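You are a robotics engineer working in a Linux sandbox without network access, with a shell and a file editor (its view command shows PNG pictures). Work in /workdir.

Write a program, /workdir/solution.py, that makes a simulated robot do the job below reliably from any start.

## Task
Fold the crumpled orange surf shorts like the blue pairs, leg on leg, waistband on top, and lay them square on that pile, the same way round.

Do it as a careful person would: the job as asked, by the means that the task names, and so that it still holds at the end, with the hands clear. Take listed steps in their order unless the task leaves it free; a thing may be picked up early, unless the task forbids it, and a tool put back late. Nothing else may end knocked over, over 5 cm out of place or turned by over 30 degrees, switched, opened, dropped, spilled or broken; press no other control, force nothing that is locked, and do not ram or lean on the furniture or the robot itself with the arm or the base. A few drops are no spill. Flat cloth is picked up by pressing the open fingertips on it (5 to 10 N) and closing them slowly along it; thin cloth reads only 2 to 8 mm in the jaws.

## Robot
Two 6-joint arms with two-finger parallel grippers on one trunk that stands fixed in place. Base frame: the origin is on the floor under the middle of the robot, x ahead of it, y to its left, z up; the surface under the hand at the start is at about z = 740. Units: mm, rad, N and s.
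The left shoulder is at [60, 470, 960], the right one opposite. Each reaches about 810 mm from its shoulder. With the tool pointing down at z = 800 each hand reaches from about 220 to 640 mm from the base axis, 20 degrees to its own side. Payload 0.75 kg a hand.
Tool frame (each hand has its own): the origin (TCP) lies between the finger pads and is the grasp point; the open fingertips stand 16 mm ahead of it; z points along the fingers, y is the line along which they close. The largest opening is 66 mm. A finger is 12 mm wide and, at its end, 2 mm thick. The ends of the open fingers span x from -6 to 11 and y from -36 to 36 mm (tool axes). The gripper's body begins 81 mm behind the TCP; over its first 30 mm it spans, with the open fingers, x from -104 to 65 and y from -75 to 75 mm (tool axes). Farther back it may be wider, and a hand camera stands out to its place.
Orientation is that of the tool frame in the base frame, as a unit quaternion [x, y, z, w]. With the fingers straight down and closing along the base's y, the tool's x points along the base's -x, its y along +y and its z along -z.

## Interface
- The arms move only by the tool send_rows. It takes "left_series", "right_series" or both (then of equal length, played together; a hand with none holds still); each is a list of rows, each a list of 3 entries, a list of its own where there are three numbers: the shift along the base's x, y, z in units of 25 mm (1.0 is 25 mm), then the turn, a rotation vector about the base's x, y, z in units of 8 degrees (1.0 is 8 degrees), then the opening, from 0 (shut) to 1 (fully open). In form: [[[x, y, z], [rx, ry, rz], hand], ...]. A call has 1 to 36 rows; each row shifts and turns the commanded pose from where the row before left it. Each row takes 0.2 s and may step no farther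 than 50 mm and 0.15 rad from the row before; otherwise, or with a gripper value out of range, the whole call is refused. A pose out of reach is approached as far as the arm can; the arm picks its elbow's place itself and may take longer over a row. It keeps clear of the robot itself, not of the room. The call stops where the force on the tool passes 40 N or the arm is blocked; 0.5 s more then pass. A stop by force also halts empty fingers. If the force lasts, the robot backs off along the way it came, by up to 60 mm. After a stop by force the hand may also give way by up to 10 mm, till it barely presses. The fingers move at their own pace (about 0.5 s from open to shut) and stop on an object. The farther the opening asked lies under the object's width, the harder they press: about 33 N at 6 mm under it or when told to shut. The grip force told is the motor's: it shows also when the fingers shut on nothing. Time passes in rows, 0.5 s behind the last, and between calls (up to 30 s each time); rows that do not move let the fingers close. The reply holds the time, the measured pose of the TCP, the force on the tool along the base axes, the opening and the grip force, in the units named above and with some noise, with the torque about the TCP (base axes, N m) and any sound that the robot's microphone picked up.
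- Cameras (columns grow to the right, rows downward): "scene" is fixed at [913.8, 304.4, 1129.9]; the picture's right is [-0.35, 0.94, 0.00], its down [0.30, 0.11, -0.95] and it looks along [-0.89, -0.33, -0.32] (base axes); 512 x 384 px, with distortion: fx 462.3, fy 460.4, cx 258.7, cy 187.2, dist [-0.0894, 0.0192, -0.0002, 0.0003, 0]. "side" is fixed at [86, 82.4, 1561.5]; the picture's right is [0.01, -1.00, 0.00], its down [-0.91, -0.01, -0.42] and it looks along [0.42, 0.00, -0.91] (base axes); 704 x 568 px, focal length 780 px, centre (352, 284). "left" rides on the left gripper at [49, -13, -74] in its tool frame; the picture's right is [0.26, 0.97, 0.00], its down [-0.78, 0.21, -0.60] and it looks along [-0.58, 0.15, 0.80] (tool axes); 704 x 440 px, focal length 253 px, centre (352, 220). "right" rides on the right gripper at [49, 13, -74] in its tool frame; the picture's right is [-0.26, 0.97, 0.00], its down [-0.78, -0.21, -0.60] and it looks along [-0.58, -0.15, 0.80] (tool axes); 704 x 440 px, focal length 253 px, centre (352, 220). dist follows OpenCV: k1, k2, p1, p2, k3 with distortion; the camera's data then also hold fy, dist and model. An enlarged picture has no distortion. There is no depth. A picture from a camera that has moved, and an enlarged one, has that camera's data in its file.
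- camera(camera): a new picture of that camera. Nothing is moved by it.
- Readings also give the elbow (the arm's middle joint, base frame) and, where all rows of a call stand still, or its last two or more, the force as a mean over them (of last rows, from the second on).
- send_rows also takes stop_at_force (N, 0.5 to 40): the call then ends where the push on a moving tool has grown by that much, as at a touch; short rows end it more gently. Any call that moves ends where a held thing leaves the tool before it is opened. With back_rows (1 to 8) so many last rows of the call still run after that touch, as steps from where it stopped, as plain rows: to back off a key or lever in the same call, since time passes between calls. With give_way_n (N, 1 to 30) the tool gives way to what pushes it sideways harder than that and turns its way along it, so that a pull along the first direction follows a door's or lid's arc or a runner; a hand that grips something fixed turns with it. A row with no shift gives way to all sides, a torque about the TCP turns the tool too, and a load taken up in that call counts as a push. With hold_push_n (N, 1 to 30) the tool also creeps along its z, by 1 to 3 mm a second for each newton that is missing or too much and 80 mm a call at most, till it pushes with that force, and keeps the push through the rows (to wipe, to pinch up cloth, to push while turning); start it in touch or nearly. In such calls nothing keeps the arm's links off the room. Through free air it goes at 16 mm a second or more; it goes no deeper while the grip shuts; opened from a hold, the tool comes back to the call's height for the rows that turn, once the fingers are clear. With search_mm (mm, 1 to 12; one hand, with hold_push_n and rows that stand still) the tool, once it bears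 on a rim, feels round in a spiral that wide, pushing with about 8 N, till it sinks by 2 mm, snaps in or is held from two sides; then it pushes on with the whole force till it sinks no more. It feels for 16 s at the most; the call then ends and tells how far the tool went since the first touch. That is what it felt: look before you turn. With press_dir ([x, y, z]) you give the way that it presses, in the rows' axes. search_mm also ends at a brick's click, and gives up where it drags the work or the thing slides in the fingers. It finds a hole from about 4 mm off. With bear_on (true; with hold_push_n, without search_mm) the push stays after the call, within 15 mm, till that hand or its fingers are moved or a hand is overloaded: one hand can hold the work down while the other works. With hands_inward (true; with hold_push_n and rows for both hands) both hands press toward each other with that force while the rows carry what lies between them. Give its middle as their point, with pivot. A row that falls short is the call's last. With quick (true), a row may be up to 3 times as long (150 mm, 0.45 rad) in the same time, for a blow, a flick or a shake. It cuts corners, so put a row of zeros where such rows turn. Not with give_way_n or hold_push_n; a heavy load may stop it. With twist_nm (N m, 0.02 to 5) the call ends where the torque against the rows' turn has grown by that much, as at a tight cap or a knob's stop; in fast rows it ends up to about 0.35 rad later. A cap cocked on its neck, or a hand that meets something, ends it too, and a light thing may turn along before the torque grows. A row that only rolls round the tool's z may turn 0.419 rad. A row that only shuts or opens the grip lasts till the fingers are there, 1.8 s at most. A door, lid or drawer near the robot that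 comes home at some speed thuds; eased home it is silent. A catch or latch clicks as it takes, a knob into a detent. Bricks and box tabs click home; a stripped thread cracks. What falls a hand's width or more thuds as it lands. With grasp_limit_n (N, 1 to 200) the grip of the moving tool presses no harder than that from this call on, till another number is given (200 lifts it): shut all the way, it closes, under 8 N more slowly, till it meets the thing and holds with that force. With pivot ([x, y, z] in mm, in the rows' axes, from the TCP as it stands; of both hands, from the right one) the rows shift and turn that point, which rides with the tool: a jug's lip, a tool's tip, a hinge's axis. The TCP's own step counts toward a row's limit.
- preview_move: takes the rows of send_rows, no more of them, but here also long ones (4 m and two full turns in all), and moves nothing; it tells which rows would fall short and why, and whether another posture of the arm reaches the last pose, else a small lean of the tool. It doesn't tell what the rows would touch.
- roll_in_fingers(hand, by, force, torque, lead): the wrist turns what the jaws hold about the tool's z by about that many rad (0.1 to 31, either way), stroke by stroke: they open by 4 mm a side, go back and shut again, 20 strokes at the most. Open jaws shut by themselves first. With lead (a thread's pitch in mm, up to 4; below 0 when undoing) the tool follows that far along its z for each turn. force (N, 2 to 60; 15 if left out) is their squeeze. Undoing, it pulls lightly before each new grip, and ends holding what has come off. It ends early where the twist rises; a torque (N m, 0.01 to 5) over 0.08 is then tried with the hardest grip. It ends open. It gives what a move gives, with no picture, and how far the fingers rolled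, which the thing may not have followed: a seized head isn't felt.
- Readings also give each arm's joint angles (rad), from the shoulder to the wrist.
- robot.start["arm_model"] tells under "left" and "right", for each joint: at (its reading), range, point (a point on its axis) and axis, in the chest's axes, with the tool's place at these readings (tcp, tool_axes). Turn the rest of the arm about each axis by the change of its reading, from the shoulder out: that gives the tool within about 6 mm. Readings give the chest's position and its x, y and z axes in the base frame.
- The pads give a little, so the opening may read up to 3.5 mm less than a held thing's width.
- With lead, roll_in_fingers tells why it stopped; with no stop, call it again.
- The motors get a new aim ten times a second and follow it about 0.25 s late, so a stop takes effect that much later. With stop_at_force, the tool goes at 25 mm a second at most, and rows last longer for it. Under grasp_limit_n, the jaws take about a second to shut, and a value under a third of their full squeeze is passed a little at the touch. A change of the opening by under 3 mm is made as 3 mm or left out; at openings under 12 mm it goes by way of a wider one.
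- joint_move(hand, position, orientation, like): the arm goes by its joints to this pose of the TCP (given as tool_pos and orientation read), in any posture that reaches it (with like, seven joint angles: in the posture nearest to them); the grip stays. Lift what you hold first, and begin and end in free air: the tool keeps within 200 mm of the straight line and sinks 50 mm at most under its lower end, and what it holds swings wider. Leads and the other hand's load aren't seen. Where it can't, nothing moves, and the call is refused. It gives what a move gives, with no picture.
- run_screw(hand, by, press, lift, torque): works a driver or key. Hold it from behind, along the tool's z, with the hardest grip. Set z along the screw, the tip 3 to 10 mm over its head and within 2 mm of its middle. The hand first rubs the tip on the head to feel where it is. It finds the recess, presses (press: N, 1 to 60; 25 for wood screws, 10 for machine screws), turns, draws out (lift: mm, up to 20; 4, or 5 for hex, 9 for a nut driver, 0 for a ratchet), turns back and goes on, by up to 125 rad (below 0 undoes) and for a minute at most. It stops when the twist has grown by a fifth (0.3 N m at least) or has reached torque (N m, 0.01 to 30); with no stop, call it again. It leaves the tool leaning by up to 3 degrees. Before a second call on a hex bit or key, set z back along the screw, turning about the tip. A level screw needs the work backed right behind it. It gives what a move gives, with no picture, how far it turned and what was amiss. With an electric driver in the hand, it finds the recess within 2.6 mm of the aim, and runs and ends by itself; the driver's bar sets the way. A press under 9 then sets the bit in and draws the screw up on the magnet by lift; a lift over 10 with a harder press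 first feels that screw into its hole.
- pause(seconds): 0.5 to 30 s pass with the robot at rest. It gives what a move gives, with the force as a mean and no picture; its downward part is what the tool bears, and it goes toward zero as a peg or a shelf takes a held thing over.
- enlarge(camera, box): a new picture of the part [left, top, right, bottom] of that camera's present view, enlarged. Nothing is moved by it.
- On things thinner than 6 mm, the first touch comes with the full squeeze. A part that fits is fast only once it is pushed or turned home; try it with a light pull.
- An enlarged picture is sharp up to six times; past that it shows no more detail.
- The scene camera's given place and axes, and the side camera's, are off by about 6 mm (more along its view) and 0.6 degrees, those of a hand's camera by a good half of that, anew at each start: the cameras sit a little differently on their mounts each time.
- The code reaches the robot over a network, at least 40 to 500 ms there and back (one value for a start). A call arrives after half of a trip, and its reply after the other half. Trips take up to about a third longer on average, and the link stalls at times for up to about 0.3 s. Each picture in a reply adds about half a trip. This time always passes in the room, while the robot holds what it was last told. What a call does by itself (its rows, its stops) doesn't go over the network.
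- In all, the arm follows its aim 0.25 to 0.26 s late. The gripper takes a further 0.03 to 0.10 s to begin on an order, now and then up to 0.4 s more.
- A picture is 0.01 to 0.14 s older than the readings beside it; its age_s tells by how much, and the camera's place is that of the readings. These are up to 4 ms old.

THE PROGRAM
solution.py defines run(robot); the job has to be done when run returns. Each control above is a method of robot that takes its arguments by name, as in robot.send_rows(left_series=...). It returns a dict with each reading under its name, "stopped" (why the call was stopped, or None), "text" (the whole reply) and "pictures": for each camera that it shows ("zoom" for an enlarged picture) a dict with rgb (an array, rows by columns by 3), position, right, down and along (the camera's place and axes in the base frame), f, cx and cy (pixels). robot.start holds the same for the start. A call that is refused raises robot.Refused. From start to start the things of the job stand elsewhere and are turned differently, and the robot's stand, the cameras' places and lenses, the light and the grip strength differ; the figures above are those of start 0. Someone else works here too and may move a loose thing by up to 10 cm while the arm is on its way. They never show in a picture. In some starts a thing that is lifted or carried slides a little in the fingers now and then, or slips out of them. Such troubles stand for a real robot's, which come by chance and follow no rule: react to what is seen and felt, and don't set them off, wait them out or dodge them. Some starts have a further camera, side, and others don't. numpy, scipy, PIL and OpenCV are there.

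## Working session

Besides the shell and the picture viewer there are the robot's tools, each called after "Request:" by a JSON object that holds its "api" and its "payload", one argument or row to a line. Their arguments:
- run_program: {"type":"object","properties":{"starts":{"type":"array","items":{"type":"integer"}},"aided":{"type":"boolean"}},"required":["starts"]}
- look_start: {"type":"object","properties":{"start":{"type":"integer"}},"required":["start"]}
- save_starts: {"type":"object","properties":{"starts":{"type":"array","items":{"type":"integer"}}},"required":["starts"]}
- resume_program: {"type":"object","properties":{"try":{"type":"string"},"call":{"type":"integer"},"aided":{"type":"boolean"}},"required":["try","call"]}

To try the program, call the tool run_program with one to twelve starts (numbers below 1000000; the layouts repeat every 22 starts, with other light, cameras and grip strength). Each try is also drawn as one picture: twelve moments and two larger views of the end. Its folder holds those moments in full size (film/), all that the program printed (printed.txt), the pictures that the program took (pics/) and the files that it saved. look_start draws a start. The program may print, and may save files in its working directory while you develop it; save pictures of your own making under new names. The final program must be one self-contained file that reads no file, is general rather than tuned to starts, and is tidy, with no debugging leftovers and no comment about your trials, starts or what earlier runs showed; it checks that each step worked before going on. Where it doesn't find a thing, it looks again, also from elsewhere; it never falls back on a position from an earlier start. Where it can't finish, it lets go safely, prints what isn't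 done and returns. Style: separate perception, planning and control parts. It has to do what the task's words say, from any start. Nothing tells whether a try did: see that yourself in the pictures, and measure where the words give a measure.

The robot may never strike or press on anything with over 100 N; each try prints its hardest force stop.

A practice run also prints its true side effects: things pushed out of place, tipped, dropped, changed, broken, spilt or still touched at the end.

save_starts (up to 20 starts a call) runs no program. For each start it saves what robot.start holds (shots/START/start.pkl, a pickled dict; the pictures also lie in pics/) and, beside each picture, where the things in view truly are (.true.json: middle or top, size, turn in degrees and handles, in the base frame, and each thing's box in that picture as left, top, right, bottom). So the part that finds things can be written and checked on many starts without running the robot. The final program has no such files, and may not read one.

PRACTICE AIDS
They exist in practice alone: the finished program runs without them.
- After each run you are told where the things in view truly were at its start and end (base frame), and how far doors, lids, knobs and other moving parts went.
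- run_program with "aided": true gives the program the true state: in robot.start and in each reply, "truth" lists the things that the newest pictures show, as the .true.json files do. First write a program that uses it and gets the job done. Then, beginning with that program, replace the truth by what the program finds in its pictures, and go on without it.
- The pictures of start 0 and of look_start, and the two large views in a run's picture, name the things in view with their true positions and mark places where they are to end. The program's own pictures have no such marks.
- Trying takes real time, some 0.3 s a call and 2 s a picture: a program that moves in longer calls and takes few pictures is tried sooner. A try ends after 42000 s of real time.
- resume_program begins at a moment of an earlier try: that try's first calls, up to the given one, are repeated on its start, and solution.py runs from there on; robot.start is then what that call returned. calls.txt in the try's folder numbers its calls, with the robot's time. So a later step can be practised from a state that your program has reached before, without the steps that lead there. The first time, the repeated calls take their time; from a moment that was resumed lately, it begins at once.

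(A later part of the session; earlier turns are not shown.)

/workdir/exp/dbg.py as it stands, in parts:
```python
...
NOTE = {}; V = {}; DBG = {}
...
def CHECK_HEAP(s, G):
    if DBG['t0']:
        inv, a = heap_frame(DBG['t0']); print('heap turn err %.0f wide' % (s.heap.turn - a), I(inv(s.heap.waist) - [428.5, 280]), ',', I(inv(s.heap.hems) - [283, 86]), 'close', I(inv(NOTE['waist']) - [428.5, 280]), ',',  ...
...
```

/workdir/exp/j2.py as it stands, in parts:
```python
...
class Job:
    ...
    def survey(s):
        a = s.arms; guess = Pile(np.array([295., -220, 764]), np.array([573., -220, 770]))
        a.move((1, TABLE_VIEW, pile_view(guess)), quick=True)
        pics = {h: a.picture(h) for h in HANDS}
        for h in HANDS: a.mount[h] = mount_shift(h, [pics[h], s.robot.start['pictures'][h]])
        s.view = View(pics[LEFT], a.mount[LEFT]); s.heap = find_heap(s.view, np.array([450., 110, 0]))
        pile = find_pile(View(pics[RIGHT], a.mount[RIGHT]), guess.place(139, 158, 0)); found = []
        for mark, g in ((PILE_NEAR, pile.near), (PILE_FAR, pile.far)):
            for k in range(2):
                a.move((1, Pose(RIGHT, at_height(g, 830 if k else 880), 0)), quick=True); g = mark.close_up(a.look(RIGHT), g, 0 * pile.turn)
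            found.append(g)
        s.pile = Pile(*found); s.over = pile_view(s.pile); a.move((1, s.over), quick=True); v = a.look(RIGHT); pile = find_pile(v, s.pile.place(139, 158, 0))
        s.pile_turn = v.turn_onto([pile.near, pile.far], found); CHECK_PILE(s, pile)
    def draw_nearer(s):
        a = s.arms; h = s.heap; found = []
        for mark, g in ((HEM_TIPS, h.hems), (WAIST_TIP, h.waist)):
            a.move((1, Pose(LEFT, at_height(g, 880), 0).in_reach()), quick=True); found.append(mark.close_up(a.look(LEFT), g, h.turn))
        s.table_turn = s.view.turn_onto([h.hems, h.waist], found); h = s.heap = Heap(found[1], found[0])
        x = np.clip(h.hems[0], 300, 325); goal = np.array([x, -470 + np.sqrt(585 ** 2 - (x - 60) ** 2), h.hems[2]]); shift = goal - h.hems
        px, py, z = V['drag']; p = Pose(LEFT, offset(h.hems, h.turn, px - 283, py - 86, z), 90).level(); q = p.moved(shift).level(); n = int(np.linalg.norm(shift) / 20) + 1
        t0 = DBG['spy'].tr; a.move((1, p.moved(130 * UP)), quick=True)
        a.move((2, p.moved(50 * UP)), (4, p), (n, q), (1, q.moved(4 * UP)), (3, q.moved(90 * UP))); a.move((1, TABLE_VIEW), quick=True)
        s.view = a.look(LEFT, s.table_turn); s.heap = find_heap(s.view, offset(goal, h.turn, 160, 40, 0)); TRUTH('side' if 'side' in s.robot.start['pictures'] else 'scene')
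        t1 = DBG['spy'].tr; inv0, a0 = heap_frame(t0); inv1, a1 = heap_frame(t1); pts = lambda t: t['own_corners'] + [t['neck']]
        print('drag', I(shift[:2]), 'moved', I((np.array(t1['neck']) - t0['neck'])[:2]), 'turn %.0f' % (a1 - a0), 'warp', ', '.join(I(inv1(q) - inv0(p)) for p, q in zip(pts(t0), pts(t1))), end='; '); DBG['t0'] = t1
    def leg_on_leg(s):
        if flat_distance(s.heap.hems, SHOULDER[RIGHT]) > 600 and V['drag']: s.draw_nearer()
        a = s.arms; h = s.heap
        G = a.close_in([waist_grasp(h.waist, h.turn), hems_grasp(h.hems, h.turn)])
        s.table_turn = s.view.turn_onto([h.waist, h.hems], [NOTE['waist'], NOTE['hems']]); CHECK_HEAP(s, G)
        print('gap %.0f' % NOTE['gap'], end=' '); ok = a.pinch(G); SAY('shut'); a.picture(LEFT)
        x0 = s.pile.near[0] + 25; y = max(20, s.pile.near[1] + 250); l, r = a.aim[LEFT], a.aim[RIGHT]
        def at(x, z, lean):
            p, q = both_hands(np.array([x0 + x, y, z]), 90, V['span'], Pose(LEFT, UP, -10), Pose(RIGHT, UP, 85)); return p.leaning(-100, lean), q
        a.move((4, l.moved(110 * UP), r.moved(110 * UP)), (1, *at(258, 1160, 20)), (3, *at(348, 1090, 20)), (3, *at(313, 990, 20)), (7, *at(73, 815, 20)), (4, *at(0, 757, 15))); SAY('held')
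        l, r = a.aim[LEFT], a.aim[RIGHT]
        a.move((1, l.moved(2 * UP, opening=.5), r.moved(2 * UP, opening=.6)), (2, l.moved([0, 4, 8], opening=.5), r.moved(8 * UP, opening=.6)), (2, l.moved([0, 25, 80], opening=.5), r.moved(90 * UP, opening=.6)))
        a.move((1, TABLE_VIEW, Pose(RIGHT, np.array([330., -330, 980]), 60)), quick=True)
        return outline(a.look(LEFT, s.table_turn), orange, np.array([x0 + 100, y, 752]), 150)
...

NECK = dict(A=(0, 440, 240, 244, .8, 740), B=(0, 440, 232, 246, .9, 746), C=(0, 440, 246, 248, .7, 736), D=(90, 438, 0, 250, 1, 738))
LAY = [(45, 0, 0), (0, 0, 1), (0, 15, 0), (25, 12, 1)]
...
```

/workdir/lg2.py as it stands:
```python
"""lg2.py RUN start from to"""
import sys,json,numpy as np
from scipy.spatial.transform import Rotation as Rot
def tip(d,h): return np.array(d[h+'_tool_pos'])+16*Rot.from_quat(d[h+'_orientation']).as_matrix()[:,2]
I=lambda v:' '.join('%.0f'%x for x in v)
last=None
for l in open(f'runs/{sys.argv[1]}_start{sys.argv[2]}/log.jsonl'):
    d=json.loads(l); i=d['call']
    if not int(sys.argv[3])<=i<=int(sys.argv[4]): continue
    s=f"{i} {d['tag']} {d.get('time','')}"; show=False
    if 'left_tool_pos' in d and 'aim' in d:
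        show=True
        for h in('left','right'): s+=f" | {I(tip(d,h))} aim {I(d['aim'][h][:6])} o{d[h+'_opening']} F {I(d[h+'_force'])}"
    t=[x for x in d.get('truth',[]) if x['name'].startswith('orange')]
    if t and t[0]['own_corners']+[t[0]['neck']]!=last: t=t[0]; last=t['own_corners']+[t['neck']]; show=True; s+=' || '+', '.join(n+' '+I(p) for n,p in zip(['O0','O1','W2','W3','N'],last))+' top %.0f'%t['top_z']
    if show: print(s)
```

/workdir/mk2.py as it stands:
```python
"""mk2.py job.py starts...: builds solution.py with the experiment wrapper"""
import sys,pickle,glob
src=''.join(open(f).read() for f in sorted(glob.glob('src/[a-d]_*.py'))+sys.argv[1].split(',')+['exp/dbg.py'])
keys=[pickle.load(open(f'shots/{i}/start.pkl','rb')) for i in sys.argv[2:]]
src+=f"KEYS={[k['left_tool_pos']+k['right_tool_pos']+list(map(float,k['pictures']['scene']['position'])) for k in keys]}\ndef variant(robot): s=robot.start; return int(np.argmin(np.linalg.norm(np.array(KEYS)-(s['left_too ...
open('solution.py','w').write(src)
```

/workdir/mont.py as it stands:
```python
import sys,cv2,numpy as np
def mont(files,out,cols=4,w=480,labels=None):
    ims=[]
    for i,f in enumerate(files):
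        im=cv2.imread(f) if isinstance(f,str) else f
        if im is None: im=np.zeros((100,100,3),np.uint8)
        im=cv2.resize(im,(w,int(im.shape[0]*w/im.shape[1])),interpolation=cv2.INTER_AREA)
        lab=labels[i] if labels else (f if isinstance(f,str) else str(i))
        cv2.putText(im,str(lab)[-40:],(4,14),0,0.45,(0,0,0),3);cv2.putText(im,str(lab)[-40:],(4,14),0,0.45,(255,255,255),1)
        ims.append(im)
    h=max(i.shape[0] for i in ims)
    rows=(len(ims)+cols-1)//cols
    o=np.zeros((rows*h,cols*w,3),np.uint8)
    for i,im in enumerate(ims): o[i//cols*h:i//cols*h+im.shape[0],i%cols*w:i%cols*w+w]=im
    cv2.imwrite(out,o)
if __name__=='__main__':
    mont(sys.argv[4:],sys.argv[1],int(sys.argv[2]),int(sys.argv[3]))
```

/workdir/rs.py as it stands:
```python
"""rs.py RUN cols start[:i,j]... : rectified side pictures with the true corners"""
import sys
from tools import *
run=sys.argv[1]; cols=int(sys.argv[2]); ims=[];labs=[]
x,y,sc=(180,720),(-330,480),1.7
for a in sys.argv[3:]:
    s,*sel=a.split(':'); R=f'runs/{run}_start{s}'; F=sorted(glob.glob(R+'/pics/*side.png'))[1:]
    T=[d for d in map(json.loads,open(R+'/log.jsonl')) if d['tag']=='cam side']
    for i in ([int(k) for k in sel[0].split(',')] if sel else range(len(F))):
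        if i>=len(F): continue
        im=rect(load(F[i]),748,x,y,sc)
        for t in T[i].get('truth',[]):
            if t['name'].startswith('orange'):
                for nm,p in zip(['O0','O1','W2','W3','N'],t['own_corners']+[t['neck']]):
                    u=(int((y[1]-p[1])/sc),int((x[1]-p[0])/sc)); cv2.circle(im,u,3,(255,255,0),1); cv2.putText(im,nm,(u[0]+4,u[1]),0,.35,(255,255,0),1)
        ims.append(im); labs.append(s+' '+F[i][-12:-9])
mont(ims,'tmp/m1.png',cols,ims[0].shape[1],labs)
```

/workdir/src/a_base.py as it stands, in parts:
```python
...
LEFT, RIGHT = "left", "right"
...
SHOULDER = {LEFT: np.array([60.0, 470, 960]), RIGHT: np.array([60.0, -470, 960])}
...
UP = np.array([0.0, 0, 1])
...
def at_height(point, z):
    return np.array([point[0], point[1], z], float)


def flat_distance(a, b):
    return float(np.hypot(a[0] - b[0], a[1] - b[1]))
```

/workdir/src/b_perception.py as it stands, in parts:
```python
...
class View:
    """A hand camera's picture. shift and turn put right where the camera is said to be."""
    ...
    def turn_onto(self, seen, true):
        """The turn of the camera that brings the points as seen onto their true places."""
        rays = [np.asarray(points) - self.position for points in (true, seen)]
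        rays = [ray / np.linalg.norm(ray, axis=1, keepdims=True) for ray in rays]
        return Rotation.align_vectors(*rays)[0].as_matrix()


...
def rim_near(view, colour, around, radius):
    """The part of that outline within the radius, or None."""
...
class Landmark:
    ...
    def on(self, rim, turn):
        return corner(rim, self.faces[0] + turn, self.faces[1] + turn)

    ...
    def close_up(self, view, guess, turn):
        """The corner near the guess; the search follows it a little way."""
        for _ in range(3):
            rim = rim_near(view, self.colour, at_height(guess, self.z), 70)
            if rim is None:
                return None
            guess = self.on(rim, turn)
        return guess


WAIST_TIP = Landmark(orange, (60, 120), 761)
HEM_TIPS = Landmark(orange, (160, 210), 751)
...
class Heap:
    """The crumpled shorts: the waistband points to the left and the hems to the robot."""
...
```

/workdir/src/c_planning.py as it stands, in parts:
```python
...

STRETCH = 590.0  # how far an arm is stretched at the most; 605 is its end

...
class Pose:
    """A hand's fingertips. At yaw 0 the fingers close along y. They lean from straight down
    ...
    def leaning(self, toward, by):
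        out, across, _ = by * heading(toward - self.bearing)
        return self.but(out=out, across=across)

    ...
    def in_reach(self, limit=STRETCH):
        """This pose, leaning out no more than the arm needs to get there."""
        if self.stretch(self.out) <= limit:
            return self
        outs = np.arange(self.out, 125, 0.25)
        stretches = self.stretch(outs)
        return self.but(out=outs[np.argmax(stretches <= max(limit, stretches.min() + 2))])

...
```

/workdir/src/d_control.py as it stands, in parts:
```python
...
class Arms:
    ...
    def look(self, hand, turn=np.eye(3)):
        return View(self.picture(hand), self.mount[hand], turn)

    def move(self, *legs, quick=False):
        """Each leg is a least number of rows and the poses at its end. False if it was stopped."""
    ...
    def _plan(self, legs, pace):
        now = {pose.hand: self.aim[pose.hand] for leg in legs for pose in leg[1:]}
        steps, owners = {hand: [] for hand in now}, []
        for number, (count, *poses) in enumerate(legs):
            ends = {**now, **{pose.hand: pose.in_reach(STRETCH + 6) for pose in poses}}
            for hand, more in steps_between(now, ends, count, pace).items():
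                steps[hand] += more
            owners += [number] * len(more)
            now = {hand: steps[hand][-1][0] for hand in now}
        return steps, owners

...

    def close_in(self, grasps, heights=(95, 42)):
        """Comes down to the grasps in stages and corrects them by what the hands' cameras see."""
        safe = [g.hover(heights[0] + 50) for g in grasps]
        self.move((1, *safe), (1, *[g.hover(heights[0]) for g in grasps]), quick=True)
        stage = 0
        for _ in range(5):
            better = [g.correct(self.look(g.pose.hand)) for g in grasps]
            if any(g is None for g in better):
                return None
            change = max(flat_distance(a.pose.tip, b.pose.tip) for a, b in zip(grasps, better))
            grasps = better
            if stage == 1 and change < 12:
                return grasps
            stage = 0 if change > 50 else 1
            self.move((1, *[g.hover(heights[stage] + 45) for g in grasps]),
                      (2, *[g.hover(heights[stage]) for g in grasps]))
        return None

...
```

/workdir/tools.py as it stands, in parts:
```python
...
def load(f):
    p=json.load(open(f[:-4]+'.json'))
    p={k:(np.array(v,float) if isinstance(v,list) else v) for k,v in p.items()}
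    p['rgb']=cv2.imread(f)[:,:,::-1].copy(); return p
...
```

View /workdir/tmp/m1.png

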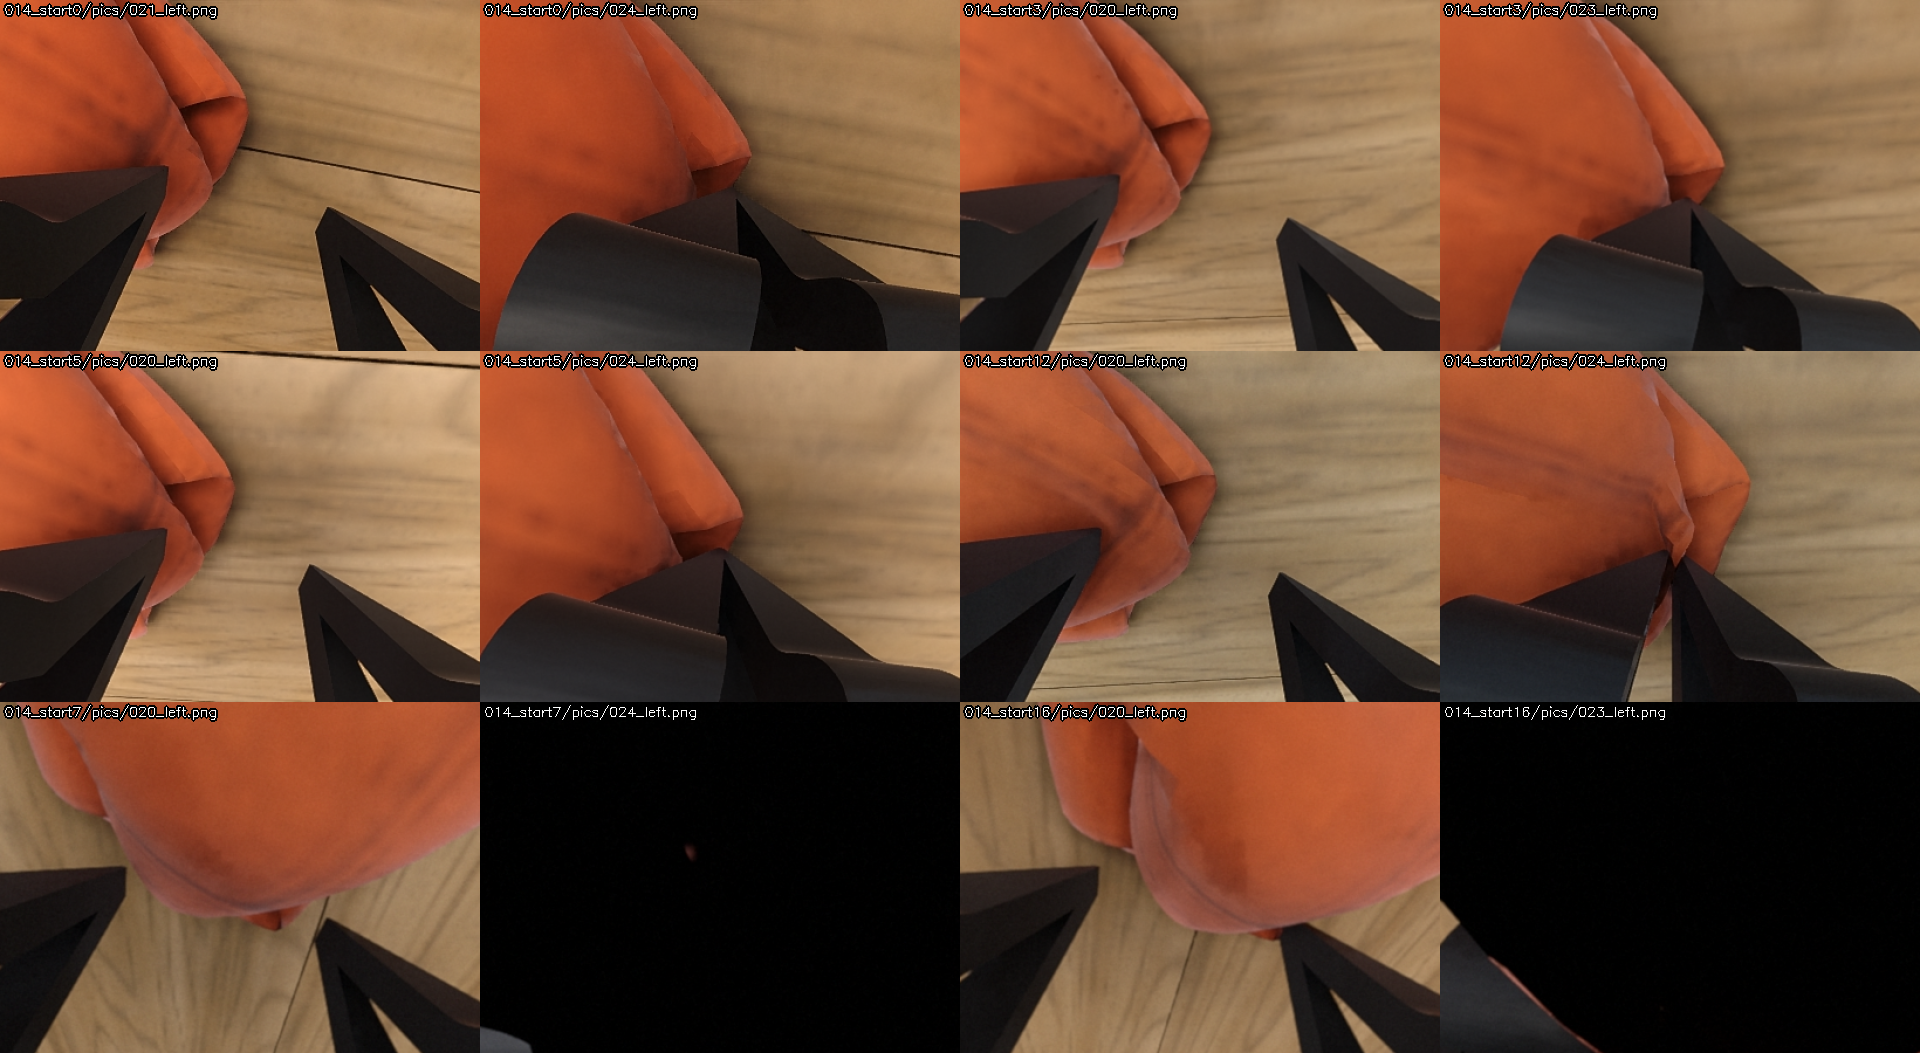

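```bash
cd /workdir; python - <<'E'
from tools import *
R='runs/012_start7/pics/'
a=cv2.imread(R+'018_zoom.png')[::-1,::-1]; b=cv2.imread(R+'017_left.png')[::-1,::-1]
g=lambda im:np.clip(255*(im/255.)**.6,0,255).astype(np.uint8)
print(a.shape)
mont([g(a),g(b)],'tmp/m1.png',2,950,['018','017'])
for n in ('003_left','008_left','013_left','017_left'):
    p=load(R+n+'.png'); print(n,p['position'],p['along'])
E
sed -n '/^def run/,$p' runs/012_start7/solution.py | head -30
```

```text
(440, 704, 3)
003_left [501.6 241.6 881.4] [-0.2 -0.  -1. ]
008_left [486.  225.2 902.7] [ 0.2  0.  -1. ]
013_left [456.2 161.2 911.1] [ 0.6  0.  -0.8]
017_left [424.2 315.1 816.1] [ 0.2 -0.9 -0.3]
def run(robot):
    b=Bot(robot); f,a=heap_frame(b.tr); N=P(f(440,258),758); Lb=P(f(305,90),750)
    b.path([(1,{Rr:pose([330,-250,980],60,g=1)})],quick=True)
    # left: from +y, low
    for p,t,yaw in [(N+[0,75,20],N+[0,-10,-90],90),(N+[10,60,40],N+[10,-10,-60],60),(N+[20,10,60],N+[20,10,0],-10),(N+[-40,70,15],N+[0,0,-80],-100)]:
        b.path([(1,{L:aimed(L,p+[0,0,120],t+[0,0,120],yaw)}),(3,{L:aimed(L,p,t,yaw)}),(1,{})],quick=True); shot(b,L,N,130); b.path([(1,{L:b.rel(L,[0,0,120])})],quick=True)
    b.path([(1,{L:pose([330,400,1000],0,g=1)})],quick=True)
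    for p,t,yaw in [(Lb+[20,-10,70],Lb+[20,-10,0],15),(Lb+[-50,20,40],Lb+[-20,20,-80],130),(Lb+[-50,-50,40],Lb+[-20,-20,-80],170)]:
        b.path([(1,{Rr:aimed(Rr,p+[0,0,120],t+[0,0,120],yaw)}),(3,{Rr:aimed(Rr,p,t,yaw)}),(1,{})],quick=True); shot(b,Rr,Lb,130); b.path([(1,{Rr:b.rel(Rr,[0,0,120])})],quick=True)

KEYS=[[394.7, 248.0, 1002.7, 332.6, -118.4, 1025.8]]
def variant(robot): return int(np.argmin(np.linalg.norm(np.array(KEYS)-(robot.start['left_tool_pos']+robot.start['right_tool_pos']),axis=1)))
```

View /workdir/tmp/m1.png

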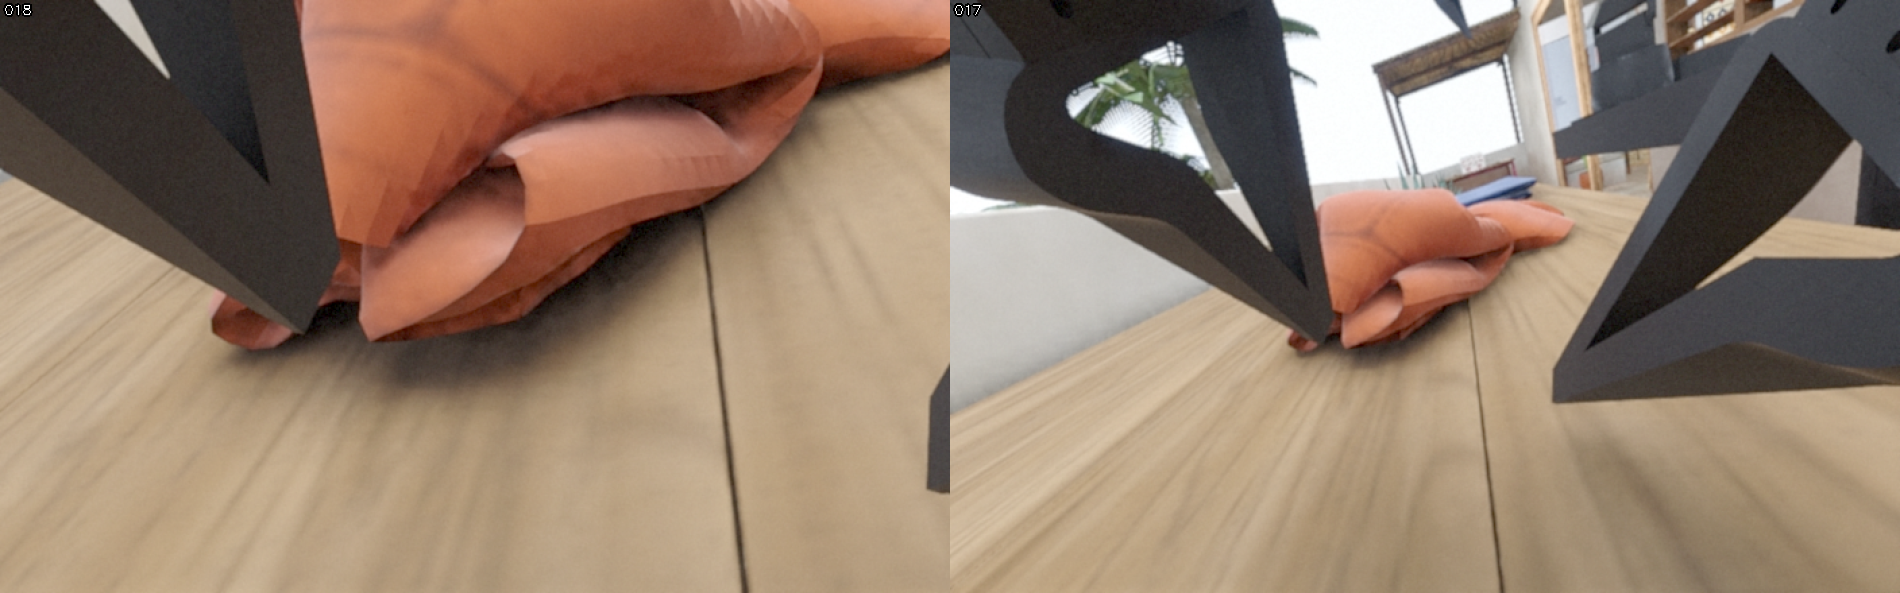

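```bash
cd /workdir; grep -h -o "variant [0-9]*;\|shut [0-9.]* \[[^]]*\]\|held [0-9.]* \[[^]]*\]\|dO [0-9]* dW [0-9]*" runs/013_start{0,7,12,16}/printed.txt | tr '\n' ' '; python rs.py 013 4 0:0 7:0 12:0 16:0; cp tmp/m1.png tmp/m2.png; python rs.py 014 4 7:0 16:0 12:0 20:0; python -c "
import cv2,numpy as np; cv2.imwrite('tmp/m1.png',np.vstack([cv2.imread('tmp/m2.png'),cv2.imread('tmp/m1.png')]))"
```

```text
variant 1; shut 18.9 [0.0, 5.3] held 25.9 [0.0, 3.8] dO 23 dW 138 variant 0; shut 18.7 [6.4, 5.8] held 25.9 [3.6, 5.5] dO 203 dW 145 variant 2; shut 20.2 [8.7, 6.0] held 27.6 [8.1, 5.5] dO 221 dW 110 variant 3; shut 16.1 [2.7, 8.3] held 23.0 [2.5, 5.5] dO 24 dW 17 shut 34.5 [8.0, 6.9] 
```

View /workdir/tmp/m1.png

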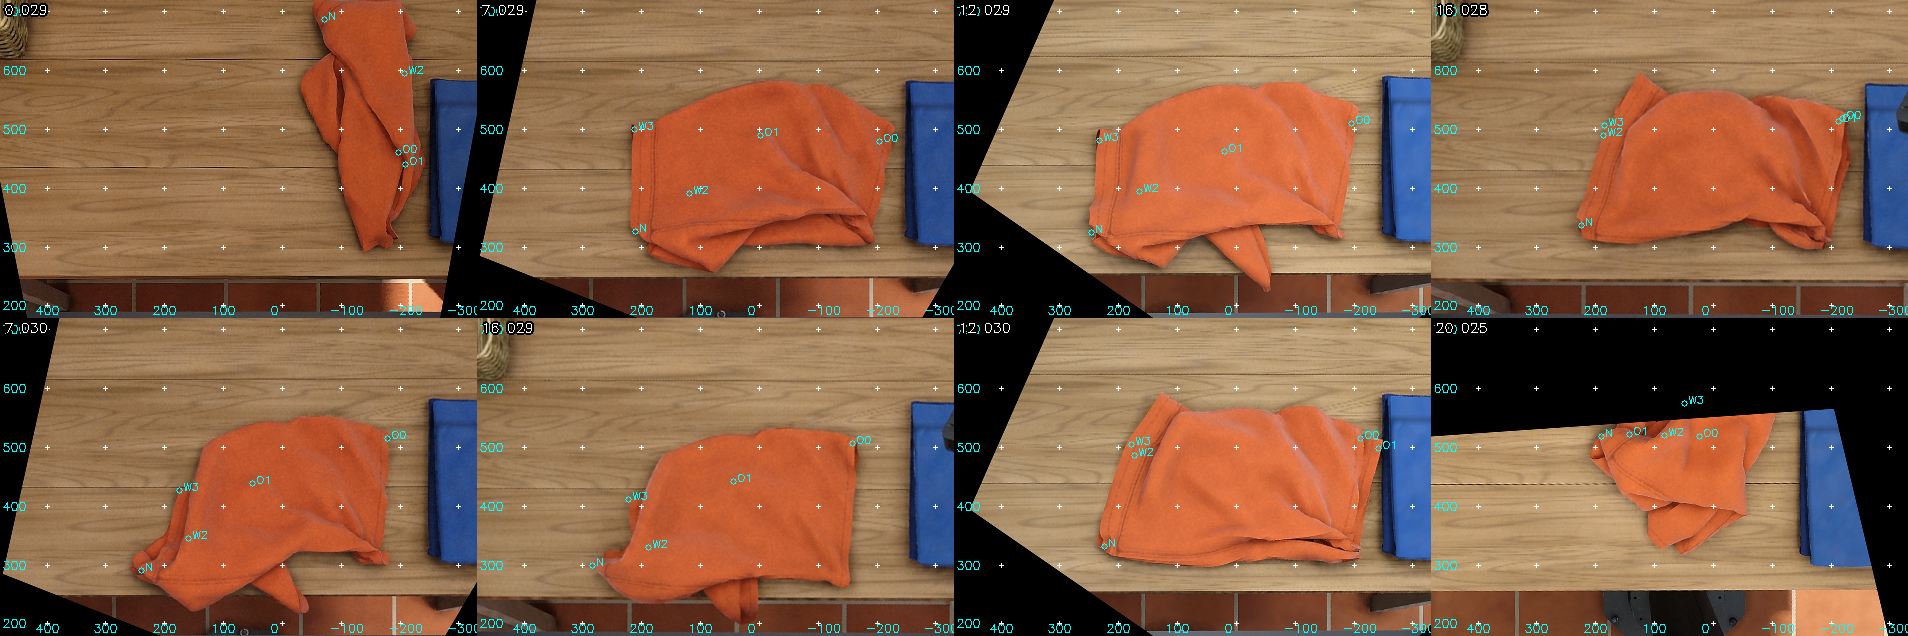

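```bash
cd /workdir; python - <<'E'
from tools import *
F=sorted(glob.glob('runs/014_start13/pics/*left.png'))[1:5]+sorted(glob.glob('runs/014_start19/pics/*left.png'))[2:5]+sorted(glob.glob('runs/014_start20/pics/*right.png'))[-1:]
mont(F,'tmp/m1.png',4,480)
E
python lg2.py 014 13 12 25 | cut -c1-170; python lg2.py 014 2 28 33 | cut -c1-170
```

```text
12 move 10.7 | 250 401 1204 aim 250 400 1200 -25 17 -34 o66.1 F 0 -0 -1 | 258 -346 1199 aim 254 -351 1200 15 16 -4 o66.1 F -1 -2 -2 || O0 531 88 741, O1 556 210 741, W2 5
14 move 12.6 | 286 240 887 aim 286 240 880 0 0 0 o66.1 F 1 -0 1 | 257 -346 1200 aim 254 -351 1200 15 16 -4 o66.1 F 1 -1 -2
16 move 14.3 | 472 346 881 aim 480 344 880 0 0 0 o66.1 F -6 2 -1 | 257 -346 1200 aim 254 -351 1200 15 16 -4 o66.1 F 0 0 -2
18 move 16.6 | 313 153 869 aim 316 148 867 90 0 0 o66.1 F -2 4 -0 | 256 -346 1201 aim 254 -351 1200 15 16 -4 o66.1 F 1 -1 -2
19 move 21.9 | 394 -78 801 aim 395 -87 827 90 17 -10 o66.1 F 1 0 -3 | 256 -346 1201 aim 254 -351 1200 15 16 -4 o66.1 F 1 -0 -2 || O0 517 86 741, O1 555 210 741, W2 548 15
20 move 24.5 | 252 401 1198 aim 250 400 1200 -25 17 -34 o66.1 F -0 -0 -2 | 256 -346 1202 aim 254 -351 1200 15 16 -4 o66.1 F 1 -0 -1
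23 move 27.7 | 428 325 840 aim 428 328 835 -22 0 0 o52.1 F 2 0 2 | 251 137 842 aim 251 143 844 -2 34 0 o66.1 F -2 -6 0
28 cam right  || O0 518 7 741, O1 527 127 741, W2 521 70 750, W3 576 29 742, N 524 171 771 top 817
29 move 39.0 | 511 173 743 aim 513 164 746 -24 0 0 o0.0 F -6 5 2 | 345 68 742 aim 344 69 739 -4 4 -9 o5.7 F 3 4 6 || O0 516 8 741, O1 527 126 741, W2 521 70 752, W3 576 2
30 cam left  || O0 516 8 741, O1 527 126 741, W2 521 70 752, W3 576 28 743, N 522 163 757 top 816
31 move 43.6 | 592 218 1155 aim 592 218 1155 -10 35 -19 o0.0 F -9 3 -6 | 591 -173 1150 aim 591 -173 1150 84 36 1 o4.8 F -6 -4 -7 || O0 551 -138 963, O1 514 -171 948, W2 6
32 move 48.0 | 330 222 765 aim 332 219 757 -10 8 -13 o0.0 F 3 -2 -2 | 328 -187 764 aim 332 -179 757 85 0 0 o4.5 F 4 3 -2 || O0 493 -182 752, O1 448 -224 741, W2 653 -64 7
33 move 49.9 | 327 246 843 aim 332 244 837 -10 8 -13 o33.0 F 2 -2 -0 | 324 -188 849 aim 332 -179 847 85 0 0 o39.6 F -1 -1 -2 || O0 494 -182 752, O1 449 -224 741, W2 653 -
```

View /workdir/tmp/m1.png

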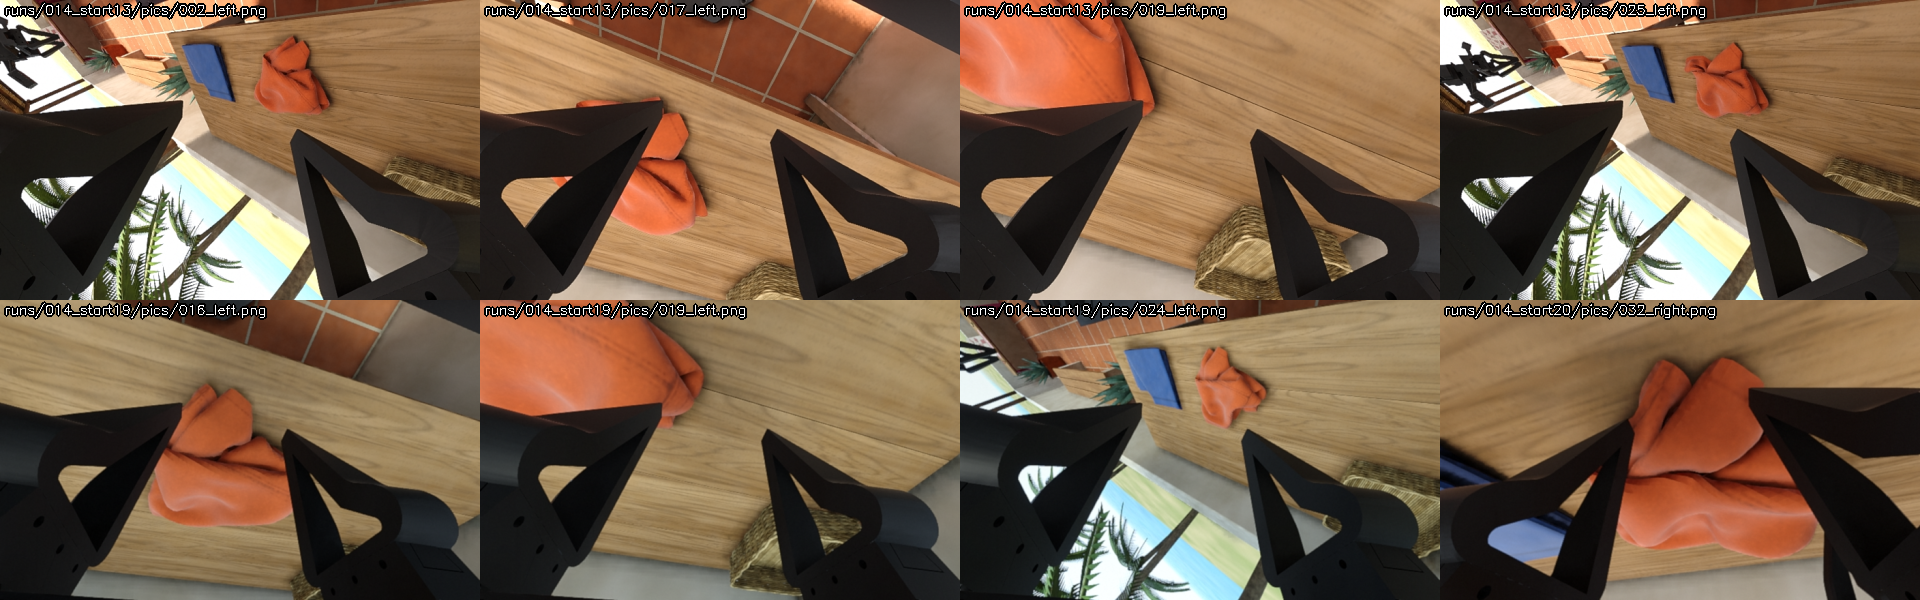

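```bash
cd /workdir; python - <<'E'
s=open('src/c_planning.py').read()
s=s.replace("STRETCH = 590.0  # how far an arm is stretched at the most; 605 is its end","STRETCH = 586.0  # from the shoulder to the wrist, a little short of the arm's end")
open('src/c_planning.py','w').write(s)
s=open('src/d_control.py').read()
s=s.replace("pose.in_reach(STRETCH + 6)","pose.in_reach(STRETCH + 4)")
s=s.replace('''    def close_in(self''','''    def home_in(self, hand, mark, guess, turn, height=130):
        """Goes over a landmark and looks, until it is seen where it was expected."""
        for _ in range(5):
            self.move((1, Pose(hand, at_height(guess, mark.z + height) + [25, 0, 0], 0)), quick=True)
            seen = mark.close_up(self.look(hand), guess, turn)
            if seen is None or flat_distance(seen, guess) < 20:
                return seen
            guess = seen
        return None

    def close_in(self''')
open('src/d_control.py','w').write(s)
s=open('src/b_perception.py').read()
s=s.replace('''        for _ in range(3):
            rim = rim_near(view, self.colour, at_height(guess, self.z), 70)
            if rim is None:
                return None
            guess = self.on(rim, turn)
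        return guess''','''        seen = None
        for radius in (140, 70, 70):
            rim = rim_near(view, self.colour, at_height(guess, self.z), radius)
            if rim is not None:
                guess = seen = self.on(rim, turn)
        return seen''')
open('src/b_perception.py','w').write(s)
s=open('exp/j2.py').read()
a=s.index("        a = s.arms; h = s.heap; found = []"); b=s.index("        x = np.clip(h.hems[0]")
s=s[:a]+'''        a = s.arms; h = s.heap; found = [a.home_in(LEFT, HEM_TIPS, h.hems, h.turn)]; found.append(a.home_in(LEFT, WAIST_TIP, h.waist + found[0] - h.hems, h.turn))
        s.table_turn = s.view.turn_onto([h.hems, h.waist], found); s.view = View(s.first, a.mount[LEFT], s.table_turn); h = s.heap = Heap(found[1], found[0]); s.turn0 = s.table_turn
        if flat_distance(h.hems, SHOULDER[RIGHT]) < 605: return
'''+s[b:]
s=s.replace("s.view = View(pics[LEFT], a.mount[LEFT]);","s.first = pics[LEFT]; s.view = View(pics[LEFT], a.mount[LEFT]);")
s=s.replace("        if flat_distance(s.heap.hems, SHOULDER[RIGHT]) > 600 and V['drag']: s.draw_nearer()\n","        s.draw_nearer()\n")
s=s.replace("s.table_turn = s.view.turn_onto([h.waist, h.hems], [NOTE['waist'], NOTE['hems']]); CHECK_HEAP","CHECK_HEAP")
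s=s.replace("np.sqrt(585 ** 2","np.sqrt(560 ** 2")
s=s.replace('''            for k in range(2):
                a.move((1, Pose(RIGHT, at_height(g, 830 if k else 880), 0)), quick=True); g = mark.close_up(a.look(RIGHT), g, 0 * pile.turn)
            found.append(g)''','''            found.append(a.home_in(RIGHT, mark, a.home_in(RIGHT, mark, g, 0), 0, 55))''')
s=s[:s.index("NECK = dict")]+'''NECK = dict(A=(-85, 436, 0, 246, 1, 754), B=(-85, 436, 0, 252, 1, 754), C=(-85, 436, 0, 246, 1, 762), D=(-85, 436, 0, 254, 1, 747))
LAY = [(45, 0, 0), (0, 0, 1), (0, 15, 0), (25, 12, 1)]
def variant_values(k):
    return dict(neck=NECK['ABCD'[k % 4]], lvl=26, rake=(0, 14), u=258, lay=LAY[[0, 1, 2, 3, 1, 2, 3, 0, 2, 3, 0, 1][k]], span=[398, 420][k // 4 % 2], drag=(415, 100, 737))
'''
s=s.replace("90, V['span'], Pose(LEFT, UP, -10)","90, V['span'], Pose(LEFT, UP, -10 + V['neck'][0])")
s=s.replace("return p.leaning(-100, lean), q","return p.leaning(-100, lean * (V['neck'][0] == 0)), q")
open('exp/j3.py','w').write(s)
E
python mk2.py exp/j3.py 0 3 5 7 11 12 15 16 2 4 13 14; timeout 300 python dry4.py 0 7 13 2>&1 | tail -20
```

```text
== start 0
variant 0; pile err -0 4 , -0 -0 cam 2; heap turn err -0 wide 8 -3 , 5 -3 close 1 -4 , -4 -1 lean 7 -9; gap 9 shut 21.4 [5, 5]; held 28.6 [5, 5]; dO 0 dW 0; top err 2 CH 297 564 -17; CH 293.0 557.0; shut 40.5 [5, 5]; hang 46.0 [5, 5]; c [ 336. -246.]; 
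seen -18 268 -21 298 | O0 -290 -259, O1 -290 -259, W2 -290 -259, W3 -290 -259, N 33 -492 box 4 -334, 282 -227, 315 -326, 138 -524 top 825 t 54.099999999999994; cpu 1.0

== start 7
variant 3; pile err 1 5 , 1 1 cam 2; heap turn err -1 wide 6 3 , 2 4 close 6 -2 , -3 1 lean 0 -0; gap 9 shut 21.2 [5, 5]; held 28.6 [5, 5]; dO 0 dW 0; top err 6 CH 296 561 -13; CH 288.0 558.0; shut 40.5 [5, 5]; hang 46.0 [5, 5]; c [ 337. -245.]; 
seen -18 270 -20 299 | O0 -290 -259, O1 -290 -259, W2 -290 -259, W3 -290 -259, N 35 -492 box 46 -224, 320 -117, 358 -216, 174 -418 top 825 t 54.3; cpu 1.0

== start 13
variant 10; pile err 4 1 , 4 -3 cam 2; drag -11 -142 moved 0 0 turn 0 warp 0 0, 0 0, 0 0, 0 0, 0 0; heap turn err -1 wide 4 -0 , -1 -0 close 3 1 , 1 -1 lean 43 0; gap 9 shut 30.5 [5, 5]; held 38.5 [5, 5]; dO 0 dW 0; top err 4 CH 345 613 13; CH 345.0 619.0; shut 50.4 [5, 5]; hang 55.9 [5, 5]; c [ 390. -219.]; 
seen -18 270 -19 300 | O0 -341 -210, O1 -341 -210, W2 -341 -210, W3 -341 -210, N 37 -470 box 2 -350, 218 -152, 289 -230, 190 -485 top 825 t 64.0; cpu 1.1
```

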